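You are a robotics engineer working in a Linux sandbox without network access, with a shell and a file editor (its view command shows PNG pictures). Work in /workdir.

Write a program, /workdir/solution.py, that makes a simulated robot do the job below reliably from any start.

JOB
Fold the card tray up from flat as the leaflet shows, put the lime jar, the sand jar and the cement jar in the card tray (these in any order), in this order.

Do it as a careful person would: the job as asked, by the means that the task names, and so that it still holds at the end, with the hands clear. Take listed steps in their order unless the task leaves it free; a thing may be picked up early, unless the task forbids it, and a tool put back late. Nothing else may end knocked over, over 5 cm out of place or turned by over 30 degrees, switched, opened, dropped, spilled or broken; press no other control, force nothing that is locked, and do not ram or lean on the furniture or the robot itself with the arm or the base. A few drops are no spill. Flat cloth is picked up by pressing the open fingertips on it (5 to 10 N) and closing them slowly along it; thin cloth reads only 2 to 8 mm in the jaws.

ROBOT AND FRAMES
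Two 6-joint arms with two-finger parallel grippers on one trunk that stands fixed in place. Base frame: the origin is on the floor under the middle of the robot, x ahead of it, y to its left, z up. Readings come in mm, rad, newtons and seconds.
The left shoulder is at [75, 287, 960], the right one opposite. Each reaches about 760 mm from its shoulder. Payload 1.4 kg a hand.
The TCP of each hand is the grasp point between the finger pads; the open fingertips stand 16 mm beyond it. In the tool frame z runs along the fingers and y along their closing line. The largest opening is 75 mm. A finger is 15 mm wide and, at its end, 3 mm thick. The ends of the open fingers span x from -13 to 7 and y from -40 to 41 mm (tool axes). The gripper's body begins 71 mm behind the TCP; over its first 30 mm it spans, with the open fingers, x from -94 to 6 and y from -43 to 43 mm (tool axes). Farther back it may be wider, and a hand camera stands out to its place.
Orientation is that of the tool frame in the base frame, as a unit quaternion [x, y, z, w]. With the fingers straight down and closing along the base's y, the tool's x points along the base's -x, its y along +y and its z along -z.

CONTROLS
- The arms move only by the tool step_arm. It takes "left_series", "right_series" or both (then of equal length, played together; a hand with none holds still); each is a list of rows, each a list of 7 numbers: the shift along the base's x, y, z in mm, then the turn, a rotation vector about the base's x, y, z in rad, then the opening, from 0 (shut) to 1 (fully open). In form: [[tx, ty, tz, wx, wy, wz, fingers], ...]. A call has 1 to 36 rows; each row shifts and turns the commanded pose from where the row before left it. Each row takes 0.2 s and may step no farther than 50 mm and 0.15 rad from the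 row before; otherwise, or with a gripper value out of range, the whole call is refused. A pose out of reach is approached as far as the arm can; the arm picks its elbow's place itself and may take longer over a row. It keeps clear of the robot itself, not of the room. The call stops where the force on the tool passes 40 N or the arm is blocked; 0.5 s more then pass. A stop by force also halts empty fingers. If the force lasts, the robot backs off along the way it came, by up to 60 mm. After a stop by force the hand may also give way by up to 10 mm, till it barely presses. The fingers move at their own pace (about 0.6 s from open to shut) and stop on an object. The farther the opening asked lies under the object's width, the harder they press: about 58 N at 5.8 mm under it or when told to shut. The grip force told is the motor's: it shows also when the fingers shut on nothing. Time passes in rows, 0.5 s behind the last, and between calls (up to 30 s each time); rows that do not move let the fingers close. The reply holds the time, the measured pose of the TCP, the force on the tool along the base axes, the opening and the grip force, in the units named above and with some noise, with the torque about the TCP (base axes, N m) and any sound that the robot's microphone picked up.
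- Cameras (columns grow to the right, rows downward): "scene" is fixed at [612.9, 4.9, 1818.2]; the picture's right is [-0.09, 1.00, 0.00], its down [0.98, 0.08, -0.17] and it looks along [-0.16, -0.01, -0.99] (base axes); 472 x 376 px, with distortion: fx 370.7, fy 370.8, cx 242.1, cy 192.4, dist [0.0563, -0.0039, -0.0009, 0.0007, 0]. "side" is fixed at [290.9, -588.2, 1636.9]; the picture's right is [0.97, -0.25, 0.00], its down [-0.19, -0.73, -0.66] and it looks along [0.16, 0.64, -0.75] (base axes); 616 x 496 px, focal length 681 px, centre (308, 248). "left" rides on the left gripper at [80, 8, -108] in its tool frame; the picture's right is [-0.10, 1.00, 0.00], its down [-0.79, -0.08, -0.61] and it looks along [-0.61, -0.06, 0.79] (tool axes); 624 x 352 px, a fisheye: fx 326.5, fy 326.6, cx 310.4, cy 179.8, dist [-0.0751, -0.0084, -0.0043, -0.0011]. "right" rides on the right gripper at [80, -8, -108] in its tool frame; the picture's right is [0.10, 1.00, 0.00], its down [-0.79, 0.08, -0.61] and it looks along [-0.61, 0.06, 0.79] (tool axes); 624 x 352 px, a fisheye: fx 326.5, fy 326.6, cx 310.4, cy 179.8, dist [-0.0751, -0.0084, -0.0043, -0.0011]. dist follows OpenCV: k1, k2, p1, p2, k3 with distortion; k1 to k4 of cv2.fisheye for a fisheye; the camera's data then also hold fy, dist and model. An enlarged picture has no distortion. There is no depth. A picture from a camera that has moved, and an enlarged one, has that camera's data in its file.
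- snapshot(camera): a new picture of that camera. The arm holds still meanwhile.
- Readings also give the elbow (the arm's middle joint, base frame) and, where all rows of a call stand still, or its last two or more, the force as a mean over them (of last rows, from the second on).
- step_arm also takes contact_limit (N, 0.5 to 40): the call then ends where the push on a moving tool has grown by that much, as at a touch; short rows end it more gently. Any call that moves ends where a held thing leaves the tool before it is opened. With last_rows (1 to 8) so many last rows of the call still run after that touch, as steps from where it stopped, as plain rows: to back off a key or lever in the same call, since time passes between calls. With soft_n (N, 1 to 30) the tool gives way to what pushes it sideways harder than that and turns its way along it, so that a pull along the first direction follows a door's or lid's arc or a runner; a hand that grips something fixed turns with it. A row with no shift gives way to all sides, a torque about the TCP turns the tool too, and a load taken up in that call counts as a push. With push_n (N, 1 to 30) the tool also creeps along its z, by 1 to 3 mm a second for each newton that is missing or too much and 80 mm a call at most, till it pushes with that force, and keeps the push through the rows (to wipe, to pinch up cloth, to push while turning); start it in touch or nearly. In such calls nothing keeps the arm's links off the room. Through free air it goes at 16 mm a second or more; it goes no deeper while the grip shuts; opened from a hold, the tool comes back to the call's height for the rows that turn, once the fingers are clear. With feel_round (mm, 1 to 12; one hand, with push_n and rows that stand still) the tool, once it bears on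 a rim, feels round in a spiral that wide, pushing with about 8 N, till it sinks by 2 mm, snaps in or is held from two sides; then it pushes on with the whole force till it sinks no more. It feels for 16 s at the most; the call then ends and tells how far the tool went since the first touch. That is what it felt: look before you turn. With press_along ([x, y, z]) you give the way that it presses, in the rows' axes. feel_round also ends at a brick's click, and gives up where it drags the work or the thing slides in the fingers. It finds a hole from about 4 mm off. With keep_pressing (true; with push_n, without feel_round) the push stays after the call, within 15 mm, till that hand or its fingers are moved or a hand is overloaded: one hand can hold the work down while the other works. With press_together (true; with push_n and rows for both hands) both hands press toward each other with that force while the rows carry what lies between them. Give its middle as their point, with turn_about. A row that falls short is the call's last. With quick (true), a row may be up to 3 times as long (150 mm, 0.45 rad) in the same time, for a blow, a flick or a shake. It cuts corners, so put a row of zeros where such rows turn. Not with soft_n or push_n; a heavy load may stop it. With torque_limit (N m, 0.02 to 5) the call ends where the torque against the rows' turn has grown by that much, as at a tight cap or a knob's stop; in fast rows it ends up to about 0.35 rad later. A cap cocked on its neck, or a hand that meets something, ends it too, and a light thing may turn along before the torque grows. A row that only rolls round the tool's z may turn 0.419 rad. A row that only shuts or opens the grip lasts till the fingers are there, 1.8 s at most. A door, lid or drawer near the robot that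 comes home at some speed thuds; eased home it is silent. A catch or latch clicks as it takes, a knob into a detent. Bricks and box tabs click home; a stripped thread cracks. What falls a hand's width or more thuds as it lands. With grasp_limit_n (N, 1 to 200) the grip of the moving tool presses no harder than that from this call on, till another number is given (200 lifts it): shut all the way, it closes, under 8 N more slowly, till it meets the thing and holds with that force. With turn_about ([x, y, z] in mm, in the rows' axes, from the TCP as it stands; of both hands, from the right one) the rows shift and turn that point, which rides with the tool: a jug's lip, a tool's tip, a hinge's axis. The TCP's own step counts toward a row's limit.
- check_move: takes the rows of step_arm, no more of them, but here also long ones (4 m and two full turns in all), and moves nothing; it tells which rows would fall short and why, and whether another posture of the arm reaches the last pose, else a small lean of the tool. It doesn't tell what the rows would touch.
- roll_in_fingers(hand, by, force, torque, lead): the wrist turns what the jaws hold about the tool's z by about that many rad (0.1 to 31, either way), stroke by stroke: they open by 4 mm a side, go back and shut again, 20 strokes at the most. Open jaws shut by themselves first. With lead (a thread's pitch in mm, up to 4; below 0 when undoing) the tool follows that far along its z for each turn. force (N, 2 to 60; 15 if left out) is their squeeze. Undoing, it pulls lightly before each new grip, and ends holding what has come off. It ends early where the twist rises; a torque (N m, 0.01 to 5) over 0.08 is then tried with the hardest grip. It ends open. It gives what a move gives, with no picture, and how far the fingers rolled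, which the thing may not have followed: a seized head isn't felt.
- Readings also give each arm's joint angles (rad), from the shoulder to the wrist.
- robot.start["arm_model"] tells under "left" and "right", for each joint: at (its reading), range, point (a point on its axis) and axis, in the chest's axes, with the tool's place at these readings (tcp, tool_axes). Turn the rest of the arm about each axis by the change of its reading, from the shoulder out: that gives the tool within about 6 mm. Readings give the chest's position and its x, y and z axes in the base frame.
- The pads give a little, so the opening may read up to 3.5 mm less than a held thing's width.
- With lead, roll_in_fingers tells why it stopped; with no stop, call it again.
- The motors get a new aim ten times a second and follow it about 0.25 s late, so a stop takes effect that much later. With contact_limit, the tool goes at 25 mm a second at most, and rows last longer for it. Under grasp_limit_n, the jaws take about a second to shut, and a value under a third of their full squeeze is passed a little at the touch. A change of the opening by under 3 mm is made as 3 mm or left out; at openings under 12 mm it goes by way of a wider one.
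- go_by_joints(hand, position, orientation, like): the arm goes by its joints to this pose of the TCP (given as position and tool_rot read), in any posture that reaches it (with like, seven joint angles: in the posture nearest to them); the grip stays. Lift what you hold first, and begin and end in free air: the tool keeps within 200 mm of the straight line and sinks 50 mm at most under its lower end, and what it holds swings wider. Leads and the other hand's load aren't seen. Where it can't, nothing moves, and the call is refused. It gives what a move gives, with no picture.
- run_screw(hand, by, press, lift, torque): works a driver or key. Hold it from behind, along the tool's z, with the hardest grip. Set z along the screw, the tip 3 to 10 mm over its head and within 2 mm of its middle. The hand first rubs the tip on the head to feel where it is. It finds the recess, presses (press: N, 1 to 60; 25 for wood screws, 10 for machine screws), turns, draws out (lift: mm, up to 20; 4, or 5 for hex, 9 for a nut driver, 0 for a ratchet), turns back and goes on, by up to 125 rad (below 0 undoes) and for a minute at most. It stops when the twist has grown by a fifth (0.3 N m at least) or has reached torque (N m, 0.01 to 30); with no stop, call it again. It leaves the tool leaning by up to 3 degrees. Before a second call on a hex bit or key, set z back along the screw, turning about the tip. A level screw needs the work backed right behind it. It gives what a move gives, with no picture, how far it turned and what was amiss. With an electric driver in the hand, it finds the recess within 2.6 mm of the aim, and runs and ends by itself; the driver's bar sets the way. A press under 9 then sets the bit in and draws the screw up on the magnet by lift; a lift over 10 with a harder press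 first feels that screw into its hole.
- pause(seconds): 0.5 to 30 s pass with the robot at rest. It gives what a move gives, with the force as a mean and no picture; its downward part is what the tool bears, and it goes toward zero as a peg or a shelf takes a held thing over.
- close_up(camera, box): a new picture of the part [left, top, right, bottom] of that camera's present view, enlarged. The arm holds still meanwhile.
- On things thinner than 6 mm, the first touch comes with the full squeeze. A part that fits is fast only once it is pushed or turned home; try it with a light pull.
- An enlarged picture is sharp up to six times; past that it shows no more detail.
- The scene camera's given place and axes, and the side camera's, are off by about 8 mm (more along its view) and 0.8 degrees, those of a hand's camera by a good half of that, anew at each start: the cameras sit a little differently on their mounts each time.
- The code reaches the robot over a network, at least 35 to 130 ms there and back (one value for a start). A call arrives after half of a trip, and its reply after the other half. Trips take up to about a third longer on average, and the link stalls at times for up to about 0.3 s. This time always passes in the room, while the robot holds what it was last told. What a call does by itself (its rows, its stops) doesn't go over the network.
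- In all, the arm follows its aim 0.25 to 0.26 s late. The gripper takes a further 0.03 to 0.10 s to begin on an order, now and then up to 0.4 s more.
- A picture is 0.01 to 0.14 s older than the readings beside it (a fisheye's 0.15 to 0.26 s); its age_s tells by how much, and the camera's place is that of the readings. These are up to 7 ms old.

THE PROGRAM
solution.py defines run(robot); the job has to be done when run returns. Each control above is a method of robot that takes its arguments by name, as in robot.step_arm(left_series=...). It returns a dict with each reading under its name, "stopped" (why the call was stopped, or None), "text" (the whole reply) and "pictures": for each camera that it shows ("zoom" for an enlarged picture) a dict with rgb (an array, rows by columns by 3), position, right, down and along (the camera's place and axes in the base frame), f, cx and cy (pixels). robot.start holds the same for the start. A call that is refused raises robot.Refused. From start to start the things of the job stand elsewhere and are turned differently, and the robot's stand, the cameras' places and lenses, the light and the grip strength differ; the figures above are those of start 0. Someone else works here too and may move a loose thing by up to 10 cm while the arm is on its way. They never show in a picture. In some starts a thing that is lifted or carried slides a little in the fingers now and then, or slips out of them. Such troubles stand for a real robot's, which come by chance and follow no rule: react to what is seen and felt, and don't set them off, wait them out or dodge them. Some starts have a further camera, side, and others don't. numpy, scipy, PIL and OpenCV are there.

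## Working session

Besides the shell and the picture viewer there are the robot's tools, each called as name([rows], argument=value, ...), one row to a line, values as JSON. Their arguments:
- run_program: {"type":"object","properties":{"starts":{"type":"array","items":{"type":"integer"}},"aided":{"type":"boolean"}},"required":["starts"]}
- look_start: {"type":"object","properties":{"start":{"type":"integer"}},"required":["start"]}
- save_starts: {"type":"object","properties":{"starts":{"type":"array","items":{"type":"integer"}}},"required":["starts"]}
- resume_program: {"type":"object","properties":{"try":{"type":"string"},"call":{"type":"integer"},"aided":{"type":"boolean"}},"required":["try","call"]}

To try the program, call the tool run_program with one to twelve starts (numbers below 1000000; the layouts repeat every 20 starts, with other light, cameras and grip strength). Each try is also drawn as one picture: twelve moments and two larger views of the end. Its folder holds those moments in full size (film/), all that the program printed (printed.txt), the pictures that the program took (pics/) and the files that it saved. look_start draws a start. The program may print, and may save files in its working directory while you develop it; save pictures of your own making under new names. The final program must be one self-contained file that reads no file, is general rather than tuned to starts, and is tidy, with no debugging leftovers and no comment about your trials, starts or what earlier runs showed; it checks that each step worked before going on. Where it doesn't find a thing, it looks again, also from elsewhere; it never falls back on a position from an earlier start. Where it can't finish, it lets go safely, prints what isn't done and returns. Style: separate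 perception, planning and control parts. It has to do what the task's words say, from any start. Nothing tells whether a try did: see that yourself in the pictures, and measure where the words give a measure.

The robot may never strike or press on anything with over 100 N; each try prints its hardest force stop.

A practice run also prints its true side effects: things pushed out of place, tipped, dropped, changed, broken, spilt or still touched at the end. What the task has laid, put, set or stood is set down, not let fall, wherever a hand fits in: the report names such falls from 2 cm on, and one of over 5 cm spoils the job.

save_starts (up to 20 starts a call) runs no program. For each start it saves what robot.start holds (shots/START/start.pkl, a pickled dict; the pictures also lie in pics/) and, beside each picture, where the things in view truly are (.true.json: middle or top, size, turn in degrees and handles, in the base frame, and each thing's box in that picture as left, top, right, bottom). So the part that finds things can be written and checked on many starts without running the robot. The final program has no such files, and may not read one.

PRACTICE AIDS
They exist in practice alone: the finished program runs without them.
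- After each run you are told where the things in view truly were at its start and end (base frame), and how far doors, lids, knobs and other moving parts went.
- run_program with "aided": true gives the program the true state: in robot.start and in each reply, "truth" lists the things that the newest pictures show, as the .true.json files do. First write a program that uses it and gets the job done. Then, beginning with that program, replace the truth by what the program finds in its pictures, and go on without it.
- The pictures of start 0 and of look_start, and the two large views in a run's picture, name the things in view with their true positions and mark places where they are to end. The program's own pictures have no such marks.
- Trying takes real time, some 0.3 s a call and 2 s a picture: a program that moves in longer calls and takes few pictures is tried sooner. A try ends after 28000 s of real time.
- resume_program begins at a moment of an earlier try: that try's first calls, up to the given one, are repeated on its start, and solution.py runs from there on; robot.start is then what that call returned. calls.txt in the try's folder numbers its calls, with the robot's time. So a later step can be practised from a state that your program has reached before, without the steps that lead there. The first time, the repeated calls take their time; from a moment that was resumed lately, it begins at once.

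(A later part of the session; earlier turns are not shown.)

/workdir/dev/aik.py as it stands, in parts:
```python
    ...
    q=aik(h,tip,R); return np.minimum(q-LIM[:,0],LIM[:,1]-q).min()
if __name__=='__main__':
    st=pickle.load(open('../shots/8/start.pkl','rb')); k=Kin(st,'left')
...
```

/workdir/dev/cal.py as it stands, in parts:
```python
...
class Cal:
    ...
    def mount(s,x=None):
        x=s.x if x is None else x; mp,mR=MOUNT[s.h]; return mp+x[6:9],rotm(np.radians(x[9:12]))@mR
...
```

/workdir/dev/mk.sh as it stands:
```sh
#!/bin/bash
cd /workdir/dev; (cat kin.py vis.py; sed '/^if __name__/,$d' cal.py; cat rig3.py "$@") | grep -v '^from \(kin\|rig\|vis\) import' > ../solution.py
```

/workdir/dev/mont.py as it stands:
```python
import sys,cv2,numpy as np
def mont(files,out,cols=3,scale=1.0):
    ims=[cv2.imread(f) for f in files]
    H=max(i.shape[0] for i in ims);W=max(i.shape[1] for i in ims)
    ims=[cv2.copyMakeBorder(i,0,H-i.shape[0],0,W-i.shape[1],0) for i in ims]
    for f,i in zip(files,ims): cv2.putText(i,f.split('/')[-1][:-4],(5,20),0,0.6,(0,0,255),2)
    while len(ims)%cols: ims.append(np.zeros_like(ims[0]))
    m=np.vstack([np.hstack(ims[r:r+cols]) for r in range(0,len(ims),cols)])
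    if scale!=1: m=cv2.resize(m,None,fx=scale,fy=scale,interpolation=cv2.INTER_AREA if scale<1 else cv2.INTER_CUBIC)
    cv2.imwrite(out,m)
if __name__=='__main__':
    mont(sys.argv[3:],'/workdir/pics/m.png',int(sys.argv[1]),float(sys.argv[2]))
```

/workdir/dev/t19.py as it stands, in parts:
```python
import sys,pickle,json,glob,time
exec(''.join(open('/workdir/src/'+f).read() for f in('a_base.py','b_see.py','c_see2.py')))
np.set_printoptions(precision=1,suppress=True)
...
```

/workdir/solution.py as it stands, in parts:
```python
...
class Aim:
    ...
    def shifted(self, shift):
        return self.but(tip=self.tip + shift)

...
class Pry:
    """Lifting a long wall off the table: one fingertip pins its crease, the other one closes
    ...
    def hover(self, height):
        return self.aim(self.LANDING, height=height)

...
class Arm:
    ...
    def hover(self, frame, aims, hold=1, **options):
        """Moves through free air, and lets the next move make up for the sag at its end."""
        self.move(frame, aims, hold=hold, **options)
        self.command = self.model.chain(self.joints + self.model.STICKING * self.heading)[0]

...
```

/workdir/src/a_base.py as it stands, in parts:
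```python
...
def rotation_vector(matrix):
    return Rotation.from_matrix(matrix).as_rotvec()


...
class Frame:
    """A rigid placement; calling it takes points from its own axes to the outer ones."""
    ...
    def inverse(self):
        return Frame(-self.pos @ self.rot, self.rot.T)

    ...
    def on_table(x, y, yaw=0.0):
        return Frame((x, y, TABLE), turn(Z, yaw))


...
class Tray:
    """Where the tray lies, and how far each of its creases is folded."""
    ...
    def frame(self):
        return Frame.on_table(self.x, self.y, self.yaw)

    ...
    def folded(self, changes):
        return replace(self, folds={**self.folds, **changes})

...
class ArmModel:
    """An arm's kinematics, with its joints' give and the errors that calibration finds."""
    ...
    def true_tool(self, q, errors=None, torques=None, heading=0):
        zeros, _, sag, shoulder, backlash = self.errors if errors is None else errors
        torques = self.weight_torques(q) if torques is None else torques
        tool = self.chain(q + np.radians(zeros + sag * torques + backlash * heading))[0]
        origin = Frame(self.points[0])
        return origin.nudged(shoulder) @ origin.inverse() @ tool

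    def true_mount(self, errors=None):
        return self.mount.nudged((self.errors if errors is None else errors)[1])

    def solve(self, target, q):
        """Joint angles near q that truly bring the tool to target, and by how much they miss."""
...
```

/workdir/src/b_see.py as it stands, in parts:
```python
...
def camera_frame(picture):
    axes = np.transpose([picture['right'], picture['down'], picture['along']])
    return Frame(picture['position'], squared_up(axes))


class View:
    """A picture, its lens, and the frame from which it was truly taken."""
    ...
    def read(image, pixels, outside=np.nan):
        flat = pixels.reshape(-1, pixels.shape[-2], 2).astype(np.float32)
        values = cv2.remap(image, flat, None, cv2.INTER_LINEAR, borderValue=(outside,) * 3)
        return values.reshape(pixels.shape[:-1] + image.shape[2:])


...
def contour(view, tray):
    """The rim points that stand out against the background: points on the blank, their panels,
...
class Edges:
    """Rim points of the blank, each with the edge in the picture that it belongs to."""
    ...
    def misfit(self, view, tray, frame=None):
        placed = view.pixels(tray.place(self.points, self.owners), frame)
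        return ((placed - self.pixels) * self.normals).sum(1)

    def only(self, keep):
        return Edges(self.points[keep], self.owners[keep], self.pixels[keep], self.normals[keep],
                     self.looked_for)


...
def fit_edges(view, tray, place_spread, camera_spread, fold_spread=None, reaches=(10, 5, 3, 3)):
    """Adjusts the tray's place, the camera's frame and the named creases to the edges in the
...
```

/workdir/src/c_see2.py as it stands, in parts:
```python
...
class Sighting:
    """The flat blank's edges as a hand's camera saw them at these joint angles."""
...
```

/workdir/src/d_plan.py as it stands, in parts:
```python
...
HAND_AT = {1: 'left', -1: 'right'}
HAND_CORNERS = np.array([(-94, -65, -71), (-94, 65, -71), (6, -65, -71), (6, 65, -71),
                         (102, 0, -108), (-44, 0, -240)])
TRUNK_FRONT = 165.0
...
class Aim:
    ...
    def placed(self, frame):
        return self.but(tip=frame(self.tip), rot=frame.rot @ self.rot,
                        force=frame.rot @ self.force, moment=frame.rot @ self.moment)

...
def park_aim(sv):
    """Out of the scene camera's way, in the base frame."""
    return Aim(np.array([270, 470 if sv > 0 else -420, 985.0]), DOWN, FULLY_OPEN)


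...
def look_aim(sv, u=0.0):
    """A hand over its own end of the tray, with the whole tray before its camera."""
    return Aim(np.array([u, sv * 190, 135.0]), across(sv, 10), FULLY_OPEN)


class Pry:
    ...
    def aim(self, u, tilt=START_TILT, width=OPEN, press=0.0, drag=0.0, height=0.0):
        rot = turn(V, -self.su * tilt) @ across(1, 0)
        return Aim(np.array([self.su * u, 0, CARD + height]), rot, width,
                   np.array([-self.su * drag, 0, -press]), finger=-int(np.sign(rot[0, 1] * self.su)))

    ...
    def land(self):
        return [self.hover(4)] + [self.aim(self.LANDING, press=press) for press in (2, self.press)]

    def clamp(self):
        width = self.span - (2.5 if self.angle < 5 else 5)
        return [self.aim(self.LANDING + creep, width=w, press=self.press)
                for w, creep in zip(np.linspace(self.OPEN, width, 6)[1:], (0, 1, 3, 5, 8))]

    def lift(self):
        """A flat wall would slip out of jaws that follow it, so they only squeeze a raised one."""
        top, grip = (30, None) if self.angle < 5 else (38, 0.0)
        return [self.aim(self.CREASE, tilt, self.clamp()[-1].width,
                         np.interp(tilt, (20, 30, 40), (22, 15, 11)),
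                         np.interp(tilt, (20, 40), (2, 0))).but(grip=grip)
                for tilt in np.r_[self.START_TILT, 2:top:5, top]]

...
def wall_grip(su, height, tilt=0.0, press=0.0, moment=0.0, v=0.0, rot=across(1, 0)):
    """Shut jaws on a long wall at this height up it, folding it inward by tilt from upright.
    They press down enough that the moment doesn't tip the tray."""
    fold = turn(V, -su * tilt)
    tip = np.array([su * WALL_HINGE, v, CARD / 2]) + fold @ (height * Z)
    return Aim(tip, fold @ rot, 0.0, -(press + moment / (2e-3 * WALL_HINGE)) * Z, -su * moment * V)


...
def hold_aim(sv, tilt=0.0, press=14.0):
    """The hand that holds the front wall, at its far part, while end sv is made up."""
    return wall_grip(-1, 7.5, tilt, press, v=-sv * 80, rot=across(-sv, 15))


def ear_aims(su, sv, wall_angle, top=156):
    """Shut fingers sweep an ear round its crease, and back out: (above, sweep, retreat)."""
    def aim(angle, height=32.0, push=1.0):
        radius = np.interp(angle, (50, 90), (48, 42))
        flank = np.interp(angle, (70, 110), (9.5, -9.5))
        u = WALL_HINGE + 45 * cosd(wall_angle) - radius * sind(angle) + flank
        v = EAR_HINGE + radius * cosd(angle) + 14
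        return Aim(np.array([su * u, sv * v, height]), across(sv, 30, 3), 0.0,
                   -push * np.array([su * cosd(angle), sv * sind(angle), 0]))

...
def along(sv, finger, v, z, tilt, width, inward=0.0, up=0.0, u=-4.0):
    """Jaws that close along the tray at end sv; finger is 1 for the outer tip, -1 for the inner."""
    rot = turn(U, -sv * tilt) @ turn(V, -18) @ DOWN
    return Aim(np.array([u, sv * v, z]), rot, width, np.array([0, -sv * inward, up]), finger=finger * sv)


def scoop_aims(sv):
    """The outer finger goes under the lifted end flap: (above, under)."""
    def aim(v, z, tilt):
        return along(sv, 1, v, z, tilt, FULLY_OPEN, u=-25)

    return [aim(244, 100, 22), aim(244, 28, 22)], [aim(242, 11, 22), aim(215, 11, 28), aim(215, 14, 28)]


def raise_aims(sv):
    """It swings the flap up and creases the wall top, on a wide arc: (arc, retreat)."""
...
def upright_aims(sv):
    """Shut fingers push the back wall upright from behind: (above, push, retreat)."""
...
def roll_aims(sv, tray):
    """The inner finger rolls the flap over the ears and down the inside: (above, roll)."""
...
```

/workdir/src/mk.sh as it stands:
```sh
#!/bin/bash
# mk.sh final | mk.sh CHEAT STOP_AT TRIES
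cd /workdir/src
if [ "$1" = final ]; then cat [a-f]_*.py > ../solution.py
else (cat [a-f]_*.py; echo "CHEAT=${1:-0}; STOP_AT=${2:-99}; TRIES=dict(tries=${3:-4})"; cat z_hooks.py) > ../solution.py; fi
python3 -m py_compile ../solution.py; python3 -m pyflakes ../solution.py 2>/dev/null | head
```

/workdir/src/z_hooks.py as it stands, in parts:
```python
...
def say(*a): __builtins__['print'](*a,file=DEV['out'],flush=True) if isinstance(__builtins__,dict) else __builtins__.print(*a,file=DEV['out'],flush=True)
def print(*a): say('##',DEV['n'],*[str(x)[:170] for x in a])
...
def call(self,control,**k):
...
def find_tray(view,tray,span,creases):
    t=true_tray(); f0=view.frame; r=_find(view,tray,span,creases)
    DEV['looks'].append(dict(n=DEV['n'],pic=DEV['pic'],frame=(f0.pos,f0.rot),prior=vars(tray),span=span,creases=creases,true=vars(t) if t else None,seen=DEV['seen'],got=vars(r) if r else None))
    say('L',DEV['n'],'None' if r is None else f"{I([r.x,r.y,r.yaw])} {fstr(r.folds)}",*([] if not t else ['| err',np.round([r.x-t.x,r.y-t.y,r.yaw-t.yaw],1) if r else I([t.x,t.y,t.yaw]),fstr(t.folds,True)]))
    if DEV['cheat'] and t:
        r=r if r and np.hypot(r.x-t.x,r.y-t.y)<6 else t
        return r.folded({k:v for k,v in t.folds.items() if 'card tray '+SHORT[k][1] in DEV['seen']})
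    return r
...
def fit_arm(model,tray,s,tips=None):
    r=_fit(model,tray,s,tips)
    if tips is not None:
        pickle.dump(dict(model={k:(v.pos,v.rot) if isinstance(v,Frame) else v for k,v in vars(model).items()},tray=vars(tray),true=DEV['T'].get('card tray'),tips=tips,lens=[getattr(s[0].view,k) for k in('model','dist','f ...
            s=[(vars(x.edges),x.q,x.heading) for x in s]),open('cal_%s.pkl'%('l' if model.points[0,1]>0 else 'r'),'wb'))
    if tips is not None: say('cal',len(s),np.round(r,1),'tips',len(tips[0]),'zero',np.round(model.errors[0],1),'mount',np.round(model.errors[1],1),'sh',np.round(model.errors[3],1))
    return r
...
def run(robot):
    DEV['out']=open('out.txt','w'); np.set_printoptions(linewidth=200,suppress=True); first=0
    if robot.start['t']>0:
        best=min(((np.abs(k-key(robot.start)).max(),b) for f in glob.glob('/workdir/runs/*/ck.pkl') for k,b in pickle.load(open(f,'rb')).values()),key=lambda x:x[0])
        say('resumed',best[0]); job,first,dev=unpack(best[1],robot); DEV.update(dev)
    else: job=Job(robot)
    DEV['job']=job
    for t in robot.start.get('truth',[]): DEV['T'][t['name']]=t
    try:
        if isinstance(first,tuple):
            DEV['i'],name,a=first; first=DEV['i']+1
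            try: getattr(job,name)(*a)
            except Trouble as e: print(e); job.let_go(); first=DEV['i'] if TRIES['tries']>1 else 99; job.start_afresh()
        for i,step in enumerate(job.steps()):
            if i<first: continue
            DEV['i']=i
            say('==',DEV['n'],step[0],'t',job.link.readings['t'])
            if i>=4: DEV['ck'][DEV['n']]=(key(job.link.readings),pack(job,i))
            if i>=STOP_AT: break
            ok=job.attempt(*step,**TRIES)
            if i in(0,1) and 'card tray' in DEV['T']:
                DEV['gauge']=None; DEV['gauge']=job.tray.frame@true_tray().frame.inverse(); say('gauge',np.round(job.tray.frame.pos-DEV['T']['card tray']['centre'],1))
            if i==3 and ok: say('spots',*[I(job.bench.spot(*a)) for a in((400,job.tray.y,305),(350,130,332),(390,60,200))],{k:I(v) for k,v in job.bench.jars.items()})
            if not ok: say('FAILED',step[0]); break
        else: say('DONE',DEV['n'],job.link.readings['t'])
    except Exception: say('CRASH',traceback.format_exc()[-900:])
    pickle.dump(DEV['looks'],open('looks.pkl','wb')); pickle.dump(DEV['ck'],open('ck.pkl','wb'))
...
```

```bash
cd /workdir; sed -n '/survey the/,$p' runs/063_start0/out.txt | cut -c1-230 | head -18; grep gauge runs/063_start0/out.txt; echo; sed -n '/survey the/,$p' runs/063_start11/out.txt | cut -c1-160 | head -12; echo; sed -n '/put the jars/,$p' runs/063_start7/out.txt | cut -c1-125 | sed 's/F=9.*//' | head -60
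```

```text
== 56 survey the table t 71.2
L 59 [415,124,3]  | err [-0.1 -0.   0. ] 
spots [400,134] [357,161] [390,60] {'lime': '[476,-171]', 'sand': '[557,-186]', 'cement': '[637,-203]'}
== 61 fold up the back wall t 74.0
L 63 [429,112,3]  | err [ 13.6 -12.1  -0.4] 
 . 64 raise_wall l [59,0,16] d[0,0,-1] F[-2,1,0] w71.9/0 | tray [-13,13,0,0] 
 . 65 raise_wall l [64,-2,3] d[5,-2,0] F[6,-3,-18] w68.7/0 | tray [-13,13,0,0] 
 . 66 pry_wall l [72,-2,3] d[5,-2,0] F[1,0,-17] w52.8/3 | tray [-8,12,0,0] 
 . 67 pry_wall l [56,0,6] d[-11,0,3] F[0,3,-3] w70.2/0 | tray [-10,13,0,0] 
 . 68 pry_wall l [55,-2,14] d[-1,-2,2] F[-3,2,0] w70.5/0 | tray [-10,13,0,0] 
## 68 fold up the back wall: the left arm does not reach that far
  ! 72 left hand out of reach, approached as far as the arm can: row 3 (row 3: joint 4 at its end (1 is at the shoulder); short by 8.0 mm and 0.0 rad)
## 73 fold up the back wall: the left arm does not reach that far
  ! 75 left hand out of reach, approached as far as the arm can: row 2 (row 2: the arm can't take that pose from this posture; short by 7.0 mm and 0.0 rad)
  ! STOP 75 stopped in row 3 (left hand): the force on the tool passed its limit at 40 N (the readings are from after the 
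  ! 76 left hand out of reach, approached as far as the arm can: row 3 (row 3: the arm can't take that pose from this posture; short by 11.0 mm and 0.0 rad)
  ! STOP 76 stopped in row 4 (left hand): the force on the tool passed its limit at 40 N (the readings are from after the 
  ! 77 left hand out of reach, approached as far as the arm can: row 3 (row 3: the arm can't take that pose from this posture; short by 11.0 mm and 0.0 rad)
gauge [-10.8 -12.1  -1. ]
gauge [-3.  -4.5 -1. ]

== 56 survey the table t 75.8
L 59 [469,135,-1]  | err [ 0.  -0.1  0. ] 
spots [411,135] [411,130] [411,60] {'lime': '[607,-118]', 'sand': '[627,-198]', 'cement': '[646,-277]'}
== 61 fold up the back wall t 78.8
L 63 [468,134,-1]  | err [-1.5 -0.8 -0.2] 
 . 64 slide_nearer l [-20,-1,16] d[0,-1,-1] F[-1,1,-2] w59.0/0 | tray [1,1,0,0] 
 . 65 slide_nearer l [-19,1,5] d[1,1,2] F[-1,1,-11] w58.9/0 | tray [1,1,0,0] 
 . 66 slide_nearer l [-21,2,15] d[-1,2,0] F[2,0,3] w59.0/0 | tray [13,-3,-1,0] 
## 66 fold up the back wall: the left arm does not reach that far
 . 72 start_afresh l [-144,335,247] d[1,0,2] F[2,1,1] w75.0/0 | tray [13,-3,-1,0] 
 . 73 start_afresh r [-134,-556,245] d[1,0,0] F[-2,1,0] w75.0/0 | tray [13,-3,-1,0] 
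L 74 [424,130,-2]  | err [-0.4 -0.7 -0.1] 

== 266 put the jars in the tray t 520.9
 . 267 release r [-66,-75,7] d[1,-1,-2] F[1,0,-1] w2.0/54 | tray [-1,3,1,0] 
 . 268 release r [-71,-77,6] d[-5,-2,-3] F[-1,-2,-1] w50.0/0 | tray [2,3,1,0] 
 . 269 release r [-68,-75,106] d[-2,-1,-3] F[1,1,2] w50.2/0 | tray [2,3,1,0] 
L 271 [394,62,0] 
 . 273 take_jar r [-5,-280,111] d[-1,-1,-2] F[0,0,-1] w68.8/0 | tray [-1,2,0,0] 
J 274 cement [410,-195] [-1.9 -0.3]
 . 275 take_jar r [7,-265,78] d[0,0,-1] F[1,1,-1] w68.8/0 | tray [-1,2,0,0] 
J 276 cement None 
## 276 put the jars in the tray: the hand does not see the cement jar
 . 280 start_afresh l [-123,409,245] d[1,1,0] F[2,1,1] w75.0/0 | tray [-1,2,0,0] 
 . 281 start_afresh r [-124,-479,249] d[1,2,4] F[1,-1,1] w74.8/0 | tray [-1,2,0,0] 
L 282 [394,62,0] 
L 283 [394,62,0] 
 . 285 take_jar r [-3,-280,114] d[1,-2,0] F[1,-1,-1] w68.8/0 | tray [0,2,0,0] 
J 286 cement [410,-195] [-1.4  0.1]
 . 287 take_jar r [7,-264,77] d[-1,0,-2] F[2,1,-2] w68.8/0 | tray [0,2,0,0] 
J 288 cement [410,-196] [-1.8 -0.7]
 . 289 take_jar r [19,-254,49] d[0,0,1] F[2,1,-1] w68.8/0 | tray [0,2,0,0] 
 . 290 take_jar r [21,-253,48] d[1,0,1] F[1,0,-1] w44.0/52 | tray [0,2,0,0] 
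 . 291 move_jar r [17,-255,130] d[-3,-1,-2] F[0,-1,3] w44.0/53 | tray [0,2,0,0] 
L 293 [391,60,0] 
 . 294 set_jar_down r [-8,56,128] d[-2,1,-3] F[-2,-3,1] w43.8/52 | tray [2,4,0,0] 
 . 295 set_jar_down r [-9,55,65] d[-3,-1,1] F[-1,0,0] w43.8/52 | tray [2,4,0,0] 
 . 296 set_jar_down r [-9,56,48] d[-3,0,4] F[-2,-1,0] w43.8/53 | tray [2,4,0,0] 
 . 297 set_jar_down r [-8,56,48] d[-2,0,4] F[2,2,0] w63.8/0 | tray [2,4,0,0] 
 . 298 set_jar_down r [-5,60,123] d[1,4,6] F[5,5,2] w63.8/0 | tray [2,4,0,0] 
L 300 [394,61,0] 
 . 302 take_jar r [-81,-271,116] d[-4,-3,-3] F[0,0,-1] w69.8/0 | tray [-1,3,0,0] 
J 303 sand [328,-194] [-1.4 -0.1]
 . 304 take_jar r [-70,-258,82] d[1,1,1] F[0,0,-1] w69.8/0 | tray [-1,3,0,0] 
J 305 sand [329,-193] [-0.3  0.7]
 . 306 take_jar r [-62,-251,46] d[1,1,0] F[0,2,-1] w69.8/0 | tray [-1,3,0,0] 
 . 307 take_jar r [-62,-251,46] d[1,1,0] F[0,1,-1] w43.8/54 | tray [-1,3,0,0] 
 . 308 move_jar r [-64,-252,131] d[-1,-1,-1] F[1,-1,4] w43.8/54 | tray [-1,3,0,0] 
L 310 [389,131,0] 
 . 311 move_jar r [20,-68,124] d[0,-2,-7] F[-8,-6,1] w43.8/54 | tray [4,-67,0,0] 
 . 312 set_jar_down r [-61,-321,132] d[-2,-1,1] F[-4,-1,1] w43.8/54 | tray [4,-67,0,0] 
 . 313 set_jar_down r [-60,-322,65] d[0,-1,0] F[0,0,0] w43.8/54 | tray [4,-67,0,0] 
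 . 314 set_jar_down r [-61,-322,46] d[-1,-1,3] F[1,0,-2] w43.8/54 | tray [4,-67,0,0] 
 . 315 set_jar_down r [-62,-322,44] d[-3,-1,1] F[2,0,1] w63.8/0 | tray [4,-67,0,0] 
 . 316 set_jar_down r [-57,-321,121] d[2,0,4] F[1,0,2] w63.8/0 | tray [4,-67,0,0] 
## 316 put the jars in the tray: the right arm does not reach that far
 . 319 start_afresh l [-117,341,245] d[1,1,0] F[-4,-2,0] w75.0/0 | tray [4,-67,0,0] 
 . 320 start_afresh r [-123,-548,247] d[-1,1,2] F[1,-2,2] w74.8/0 | tray [4,-67,0,0] 
L 321 [393,62,0] 
L 322 [393,62,0] 
 . 324 take_jar r [-79,-270,120] d[1,0,1] F[0,0,0] w67.8/0 | tray [0,2,0,0] 
J 325 sand [326,-194] [-0.9  0.3]
 . 326 take_jar r [-72,-260,80] d[1,0,-1] F[1,0,-1] w67.8/0 | tray [0,2,0,0] 
J 327 sand [327,-193] [0.2 1. ]
 . 328 take_jar r [-65,-252,46] d[0,0,-1] F[0,1,-1] w67.8/0 | tray [0,2,0,0] 
 . 329 take_jar r [-66,-253,44] d[-1,0,-3] F[0,0,1] w43.8/53 | tray [0,2,0,0] 
 . 330 move_jar r [-66,-255,129] d[-1,-2,-2] F[0,0,5] w43.8/53 | tray [0,2,0,0] 
L 332 None | err [393,64,0] 
 . 333 move_jar r [15,5,131] d[-1,2,-1] F[-5,-4,1] w43.8/54 | tray [0,2,0,0] 
 . 334 set_jar_down r [-65,-251,134] d[0,1,3] F[-1,0,1] w43.8/54 | tray [0,2,0,0] 
 . 335 set_jar_down r [-68,-255,62] d[-3,-3,-2] F[0,0,1] w43.8/53 | tray [0,2,0,0] 
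 . 336 set_jar_down r [-67,-255,44] d[-2,-2,1] F[0,0,-2] w43.8/54 | tray [0,2,0,0] 
 . 337 set_jar_down r [-68,-254,44] d[-2,-1,0] F[1,0,0] w63.8/0 | tray [0,2,0,0] 
```

```bash
cd /workdir; cat > dev/lk.py <<'E'
import sys,pickle,json,glob,time
exec(''.join(open('/workdir/src/'+f).read() for f in('a_base.py','b_see.py','c_see2.py')))
def load(run):
    return {l['n']:l for l in pickle.load(open(glob.glob(f'/workdir/runs/{run}*/looks.pkl')[0],'rb'))}
def view(l): return View(l['pic'],Frame(*l['frame']))
def draw(l,got='got',card=False):
    v=view(l); im=np.ascontiguousarray(v.rgb[...,::-1].astype(np.uint8))
    if card: im=cv2.cvtColor((v.cardness*127+127).astype(np.uint8),cv2.COLOR_GRAY2BGR)
    for t,c in((l['true'],(0,255,0)),(l['got'] if got=='got' else got and vars(got),(0,0,255))):
        if t:
            for p in contour(v,Tray(**t))[2]:
                if np.abs(p).max()<2000: cv2.circle(im,tuple(np.round(p).astype(int).tolist()),1,c,-1)
    cv2.putText(im,str(l['n']),(5,20),0,.6,(255,0,255),2)
    return cv2.resize(im,(624,int(im.shape[0]*624/im.shape[1])))[:500]
def show(ims,cols=2):
    H=max(i.shape[0] for i in ims); ims=[cv2.copyMakeBorder(i,0,H-i.shape[0],0,624-i.shape[1],0) for i in ims]
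    while len(ims)%cols: ims.append(ims[0]*0)
    cv2.imwrite('/workdir/pics/m.png',np.vstack([np.hstack(ims[k:k+cols]) for k in range(0,len(ims),cols)]))
if __name__=='__main__':
    ims=[]
    for a in sys.argv[1:]:
        if a.endswith('.png'): ims.append(cv2.imread(a)); continue
        r,n,*c=a.split(':'); ims.append(draw(load(r)[int(n)],card=bool(c)))
    show(ims)
E
ls runs/063_start7/pics | grep right.png | tail -12 | tr '\n' ' '; python3 dev/lk.py 063_start0:63 063_start0:63:c 063_start7:63 063_start7:310
```

```text
253_right.png 314_right.png 316_right.png 326_right.png 328_right.png 333_right.png 343_right.png 345_right.png 350_right.png 365_right.png 367_right.png 372_right.png 
```

View /workdir/pics/m.png

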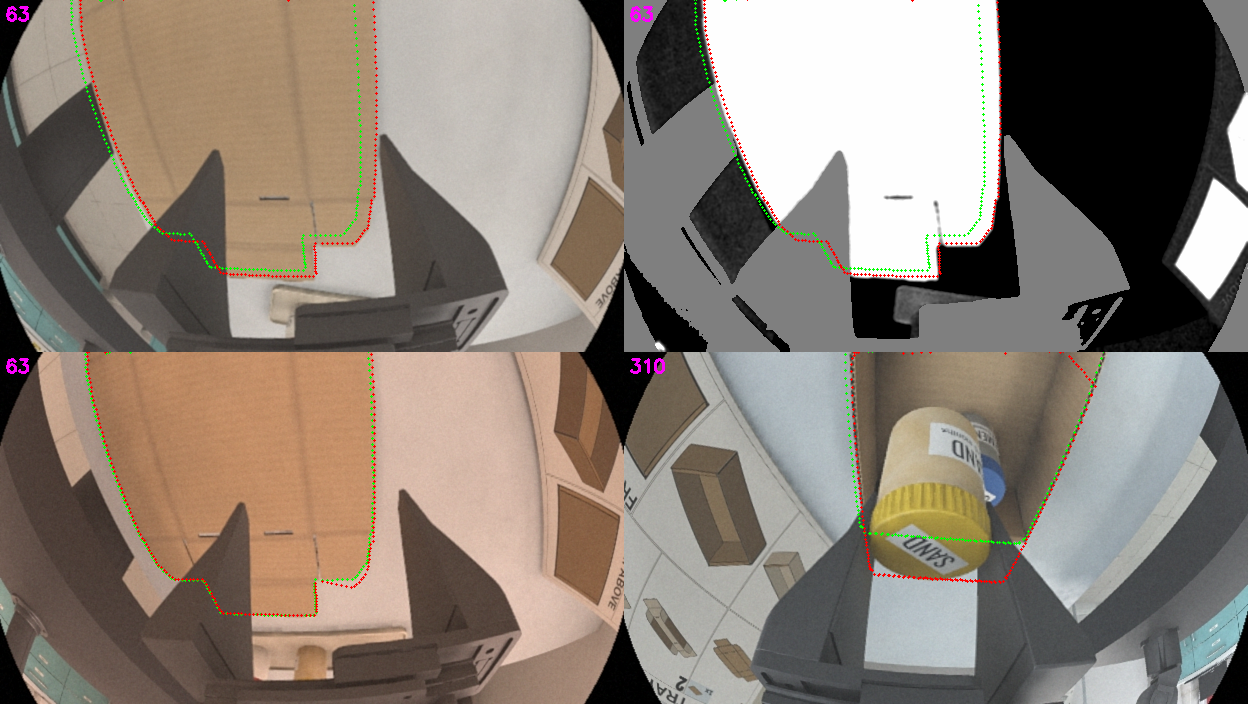

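```bash
cd /workdir; python3 - <<'E'
exec(open('dev/lk.py').read().split("if __name__")[0])
np.set_printoptions(precision=1,suppress=True)
for r,n in(('063_start0',63),('063_start11',63),('063_start7',63)):
    l=load(r)[n]; print(l['pic']['position'],l['frame'][0],l['pic'].get('age_s'),[k for k in l['pic']])
    d=pickle.load(open(f'runs/{r}/cal_l.pkl','rb')); m=ArmModel.__new__(ArmModel); vars(m).update({k:Frame(*v) if isinstance(v,tuple) else v for k,v in d['model'].items()})
    tool=camera_frame(l['pic'])@m.mount.inverse(); e=m.errors; m.errors=e*0; q,miss=m.solve(tool,m.zero); print(np.degrees(q),miss); print(np.degrees([s[1] for s in d['s']]).min(0),np.degrees([s[1] for s in d['s']]).max(0)); print(e)
E
sed -n '60,66p' runs/063_start0/calls.txt | cut -c1-200
```

```text
[509.7 210.7 968.3] [523.5 210.7 967. ] 0.183 ['position', 'right', 'down', 'along', 'f', 'cx', 'cy', 'fy', 'dist', 'model', 'age_s', 'rgb']
[ 25.1  59.1  42.6  77.5  87.9 -60.5] 0.001385281310130678
[-18.9 -23.3  64.3  -2.7  55.  -66. ] [ 50.6  45.  156.1  82.7 113.2 112.4]
[[  0.3  -0.1  -0.5   4.4   0.2  -0.9]
 [ -2.1   4.8   2.7  -0.4  -0.4   0.1]
 [  0.    0.    0.2   0.2   0.5   0.1]
 [ 10.1 -10.   -3.4  -0.4  -0.7  -0.1]
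 [ -0.1  -0.    0.   -0.   -0.   -0.1]]
[449.7 214.8 969.6] [455.2 212.2 965.8] 0.166 ['position', 'right', 'down', 'along', 'f', 'cx', 'cy', 'fy', 'dist', 'model', 'age_s', 'rgb']
[ 28.1  45.2  69.9  68.7  90.5 -56.1] 0.014182366987716473
[-15.4   0.1  60.7   7.3  55.  -69. ] [ 38.8  44.3 139.5  77.1 109.7 117.6]
[[ 0.4 -0.3 -0.6 -3.8 -0.9 -5.7]
 [-0.6 -3.2  0.8 -0.3 -0.   0.1]
 [ 0.   0.   0.2  0.3  0.5  0.1]
 [-5.8  5.8  1.4  0.3 -0.4 -0.1]
 [-0.1  0.  -0.  -0.  -0.1 -0. ]]
[409.4 195.3 975.4] [407.5 199.6 979.2] 0.216 ['position', 'right', 'down', 'along', 'f', 'cx', 'cy', 'fy', 'dist', 'model', 'age_s', 'rgb']
[ 33.7  35.2  84.   64.5  87.4 -58.7] 0.0001601525793870589
[-23.   -9.   74.3  39.4  54.6 -83.8] [ 47.5  37.6 137.9  84.2  97.1 113.1]
[[ -0.3   0.6   0.1  -1.6  -0.2  -1.8]
 [  3.8  -5.1  -3.7  -0.1  -0.1   0. ]
 [  0.    0.    0.2   0.4   0.5   0.1]
 [-21.4 -17.2   4.7   0.   -0.8   0.1]
 [ -0.1   0.    0.    0.   -0.1  -0. ]]
60 74.2 s snapshot
61 74.4 s snapshot
62 77.6 s step_arm
63 77.7 s snapshot
64 79.4 s step_arm
65 82.0 s step_arm
66 84.0 s step_arm
```

```bash
cd /workdir; cat > dev/t20.py <<'E'
exec(open('dev/lk.py').read().split("if __name__")[0])
np.set_printoptions(precision=1,suppress=True)
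def cal(r,h):
    d=pickle.load(open(glob.glob(f'runs/{r}*/cal_{h}.pkl')[0],'rb')); m=ArmModel.__new__(ArmModel); vars(m).update({k:Frame(*v) if isinstance(v,tuple) else v for k,v in d['model'].items()})
    v=View.__new__(View); v.model,v.dist,v.focal,v.centre=d['lens']
    return m,Tray(**d['tray']),[Sighting(v,Edges(**e),q,hd) for e,q,hd in d['s']],d['tips']
def qof(m,l):
    e=m.errors; m.errors=e*0; q,miss=m.solve(camera_frame(l['pic'])@m.mount.inverse(),m.zero); m.errors=e; return q
if __name__=='__main__':
    m,tray,S,tips=cal('063_start0','l'); l=load('063_start0')[63]; q=qof(m,l); v=view(l)
    t,e=fit_edges(v,Tray(**l['got']),(10,10,3),(0,0,1.5,.2,.2,0))
    print(len(e.points),e.looked_for,np.std(e.misfit(v,t)))
    S2=S+[Sighting(v,e.only(slice(0,None,3)),q,np.zeros(6))]
    print(fit_arm(m,tray,S,tips)); a=(m.true_tool(q)@m.true_mount()); print(a.pos,[np.round(np.degrees(s.q)).astype(int).tolist() for s in S])
    print(fit_arm(m,tray,S2,tips)); print(m.errors); b=(m.true_tool(q)@m.true_mount()); print(b.pos,np.degrees(rotation_vector(b.rot@a.rot.T)))
    v=view(l); a=v.frame; v.frame=tray.frame@Tray(**l['got']).frame.inverse()@v.frame; fit_edges(v,tray,(0,0,0),(20,20,20,4,4,4)); print('free',v.frame.pos,np.degrees(rotation_vector(v.frame.rot@a.rot.T)))
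E
python3 dev/t20.py
```

```text
129 127 0.4526133813052497
[0.5 0.5 0.6 0.7 0.6 0.2 0.8 0.5 0.4 0.4 0.4 0.6]
[514.9 201.3 966.8] [[1, 39, 72, 83, 74, -39], [2, 7, 115, 50, 75, -34], [4, -23, 151, 21, 80, -66], [51, 9, 120, 36, 113, 12], [23, 14, 104, 55, 97, 67], [1, 12, 122, 32, 56, 90], [9, -13, 156, -3, 65, 109], [6, -22, 149, 19, 80, 56], [32, -8, 137, 28, 107, 112], [14, 44, 64, 78, 72, 96], [-15, 45, 73, 81, 60, 19], [-19, 17, 115, 49, 55, 25]]
[1.2 1.  1.4 0.8 0.5 0.8 0.9 0.6 1.7 2.8 0.9 1.4 3.3]
[[  0.1   0.7  -4.3   7.6  -0.2  -1.1]
 [ -2.2   4.8   2.6  -0.4  -0.3   0.2]
 [  0.    0.2   0.2   0.9   0.8   0.1]
 [  5.  -10.4 -14.   -0.2  -1.5  -0. ]
 [ -0.2  -0.4  -0.1  -0.2  -0.2   0.1]]
[510.3 201.9 960.8] [0.7 1.  0.1]
free [509.2 205.5 959.8] [0.8 1.6 0.2]
```

```bash
cd /workdir; python3 - <<'E'
s=open('src/z_hooks.py').read()
s=s.replace("""    try:
        if isinstance(first,tuple):""","""    try:
        if 'EXP' in globals(): EXP(job); first=99
        if isinstance(first,tuple):""")
open('src/z_hooks.py','w').write(s)
E
bash src/mk.sh 0 99 1; cat >> solution.py <<'E'
def EXP(j):
    arm=j.left
    def see(tag):
        r=j.link.call('snapshot',camera='left'); p=r['pictures']['left']
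        say(tag,np.round(np.degrees(arm.joints),2),'left_joint angles' in r,p['age_s'],r['t']); find_tray(View(p,arm.tool@arm.model.true_mount()),j.tray,40,{})
    arm.hover(j.tray.frame,[Pry(1,0).hover(110)])
    say(np.round(np.degrees(arm.joints),2),j.link.readings['t'])
    see('a'); see('b'); j.link.call('pause',seconds=1); see('c')
    for u in(-20,-40,-80,-20,0):
        arm.hover(j.tray.frame,[Pry(1,0).hover(110).shifted(u*U)],hold=4); see(u)
    arm.hover(j.tray.frame,[Pry(1,0).hover(50)],hold=4); see('low')
E
```

```text
(no output)
```

resume_program(try="063_start0", call=61, aided=true)

```text
start 0: the program ran to its end; ended at 78 s after 2 calls; force stops 0; side effects: none; picture: runs/064_start0/film.png
truly, at the start (base frame, mm): card tray middle [418.0, 129.0, 741.0], turned -87.0 degrees; lime jar middle [477.0, -167.0, 777.0], turned -102.0 degrees; card tray inside top [422.0, 129.0, 743.0], turned -87.0 degrees; sand jar middle [557.0, -183.0, 777.0], turned -102.0 degrees; cement jar middle [637.0, -199.0, 777.0], turned -102.0 degrees; card tray front wall middle [322.0, 124.0, 741.0], turned to 0.0 degrees (shut 90.0, open 0.0); card tray right front ear middle [331.0, -11.0, 741.0], turned to 0.0 degrees (shut 90.0, open 0.0); card tray left front ear middle [317.0, 258.0, 741.0], turned to 0.0 degrees (shut 90.0, open 0.0); card tray right outer wall middle [425.0, -9.0, 741.0], turned to 0.0 degrees (shut 90.0, open 0.0); card tray left outer wall middle [411.0, 266.0, 741.0], turned to 0.0 degrees (shut 90.0, open 0.0); card tray right wall top middle [427.0, -41.0, 741.0], turned to 0.0 degrees (shut 90.0, open 0.0); card tray left wall top middle [409.0, 298.0, 741.0], turned to 0.0 degrees (shut 90.0, open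 0.0); card tray right inner wall middle [428.0, -73.0, 741.0], turned to 0.0 degrees (shut 90.0, open 0.0); card tray back wall middle [514.0, 133.0, 741.0], turned to 0.0 degrees (shut 90.0, open 0.0); card tray left inner wall middle [408.0, 330.0, 741.0], turned to 0.0 degrees (shut 90.0, open 0.0); card tray right back ear middle [519.0, -1.0, 741.0], turned to 0.0 degrees (shut 90.0, open 0.0)
truly, at the end (base frame, mm): card tray middle [418.0, 129.0, 741.0], turned -87.0 degrees; lime jar middle [477.0, -167.0, 777.0], turned -102.0 degrees; card tray inside top [422.0, 129.0, 743.0], turned -87.0 degrees; sand jar middle [557.0, -183.0, 777.0], turned -102.0 degrees; cement jar middle [637.0, -199.0, 777.0], turned -102.0 degrees; card tray back wall middle [514.0, 133.0, 741.0], turned to 0.0 degrees (shut 90.0, open 0.0); card tray left back ear middle [505.0, 268.0, 741.0], turned to 0.0 degrees (shut 90.0, open 0.0); card tray right back ear middle [519.0, -1.0, 741.0], turned to 0.0 degrees (shut 90.0, open 0.0); card tray left outer wall middle [411.0, 266.0, 741.0], turned to 0.0 degrees (shut 90.0, open 0.0); card tray right outer wall middle [425.0, -9.0, 741.0], turned to 0.0 degrees (shut 90.0, open 0.0); card tray front wall middle [322.0, 124.0, 741.0], turned to 0.0 degrees (shut 90.0, open 0.0); card tray left wall top middle [409.0, 298.0, 741.0], turned to 0.0 degrees (shut 90.0, open 0.0); card tray right wall top middle [427.0, -41.0, 741.0], turned to 0.0 degrees (shut 90.0, open 0.0); card tray left inner wall middle [408.0, 330.0, 741.0], turned to 0.0 degrees (shut 90.0, open 0.0); card tray right inner wall middle [428.0, -73.0, 741.0], turned to 0.0 degrees (shut 90.0, open 0.0); card tray left front ear middle [317.0, 258.0, 741.0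], turned to 0.0 degrees (shut 90.0, open 0.0)
truly, parts that move: card tray front wall turns from 90 (shut) to 0 (open) degrees: 0 at the start, 0 to 0 on the way, 0 at the end; card tray right front ear turns from 90 (shut) to 0 (open) degrees: 0 at the start, 0 to 0 on the way, 0 at the end; card tray left front ear turns from 90 (shut) to 0 (open) degrees: 0 at the start, 0 to 0 on the way, 0 at the end; card tray right outer wall turns from 90 (shut) to 0 (open) degrees: 0 at the start, 0 to 0 on the way, 0 at the end; card tray left outer wall turns from 90 (shut) to 0 (open) degrees: 0 at the start, 0 to 0 on the way, 0 at the end; card tray right wall top turns from 90 (shut) to 0 (open) degrees: 0 at the start, 0 to 0 on the way, 0 at the end; card tray left wall top turns from 90 (shut) to 0 (open) degrees: 0 at the start, 0 to 0 on the way, 0 at the end; card tray right inner wall turns from 90 (shut) to 0 (open) degrees: 0 at the start, 0 to 0 on the way, 0 at the end
```

```bash
cd /workdir; grep -v '^ \.' runs/064_start0/out.txt | cut -c1-200
```

```text
resumed 0.4000000000000057
[ 24.98  58.5   43.37  76.72  88.01 -60.68] 77.8
CRASH Traceback (most recent call last):
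  File "solution.py", line 1492, in run
    if 'EXP' in globals(): EXP(job); first=99
                           ~~~^^^^^
  File "solution.py", line 1528, in EXP
    see('a'); see('b'); j.link.call('pause',seconds=1); see('c')
    ~~~^^^^^
  File "solution.py", line 1525, in see
    say(tag,np.round(np.degrees(arm.joints),2),'left_joint angles' in r,p['age_s'],r['t']); find_tray(View(p,arm.tool@arm.model.true_mount()),j.tray,40,{})
                                                                                   ~^^^^^
KeyError: 't'
```

```bash
cd /workdir; cat > dev/t21.py <<'E'
import sys,pickle
exec(''.join(open('/workdir/src/'+f).read() for f in('a_base.py','b_see.py','c_see2.py','d_plan.py')))
st=pickle.load(open('shots/0/start.pkl','rb')); M={sv:ArmModel(st,h) for sv,h in HAND_AT.items()}
def ok(sv,aims,x,y):
    m=M[sv]; fr=Frame.on_table(x,y); q=m.solve(park_aim(sv).tool,m.zero)[0]; bad=set()
    for a in aims:
        tool=a.placed(fr).tool; q,miss=m.solve(tool,q)
        if miss>1 or np.minimum(q-m.low,m.high-q).min()<.03: bad.add('r' if q[2]<.5 else 'j')
        elif tool(HAND_CORNERS)[:,0].min()<TRUNK_FRONT: bad.add('t')
        elif q[2]<np.radians(40): bad.add('+')
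    return '.' if not bad else max(bad)
def pry(su):
    p=Pry(su,0); p2=Pry(su,20); return [p.aim(59,8,height=110),p.hover(22),p.land()[-1],p.clamp()[-1],p2.lift()[-1],wall_grip(su,2,26),wall_grip(su,24).shifted(su*12*U+85*Z)]
def end(sv):
    t=Tray(0,0).folded({('outer',sv):47,('top',sv):22})
    L=[look_aim(sv),look_aim(sv).shifted(25*Z)]
    for su in(1,-1): a,b,c=ear_aims(su,sv,85); L+=[a[0],b[0],b[4],b[8],b[-1],c[-1]]
    for g in(scoop_aims(sv),raise_aims(sv),roll_aims(sv,t))+((upright_aims(sv),) if sv<0 else ()):
        for p in g: L+=p[::2]+p[-1:]
    return L+[along(sv,0,105,10,0,0.),along(sv,0,105,90,0,36.)]
hold=lambda sv:[look_aim(-sv),hold_aim(sv).shifted(102*Z),hold_aim(sv),hold_aim(sv,-6).shifted(34*Z)]
S={'back':(1,pry(1)),'front':(1,pry(-1)),'holdR':(1,hold(-1)),'endR':(-1,end(-1)),'holdL':(-1,hold(1)),'endL':(1,end(1))}
xs=range(290,471,20); print('y   '+''.join(f'{k:13}' for k in S),list(xs))
for y in(0,30,60,100,130,160,190,230):
    print(f'{y:3} '+'   '.join(''.join(ok(sv,a,x,y) for x in xs) for sv,a in S.values()))
E
time python3 dev/t21.py
```

```text
y   back         front        holdR        endR         holdL        endL          [290, 310, 330, 350, 370, 390, 410, 430, 450, 470]
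  0 ...+rrrrrr   tt..jrrrrr   t.........   ttt......+   t.........   ttt......+
 30 ....+rrrrr   tt...jrrrr   t.........   ttt......+   t.........   ttt......+
 60 .....+rrrr   tt....jjrr   t.........   ttt......r   t.........   ttt......+
100 ......+rrr   tt.....jjr   t.........   ttt.....+r   t.........   ttt......+
130 .......+rr   tt.....jjr   t.........   ttt.....rr   t.........   ttt......+
160 ........rr   tt......jj   t.........   ttt....+rr   t........+   ttj......r
190 ........+r   tt......jj   t.........   ttt...+rrr   t.......+r   ttjjjjj.+r
230 .........r   tt.......j   t.........   ttt..+rrrr   t....++rrr   ttjjjjjjrr
real	0m17.685s
user	0m17.744s
sys	0m0.052s
```

```bash
cd /workdir; python3 dev/mont.py 2 1 runs/063_start7/pics/{314,316,328,345}_right.png
```

```text
(no output)
```

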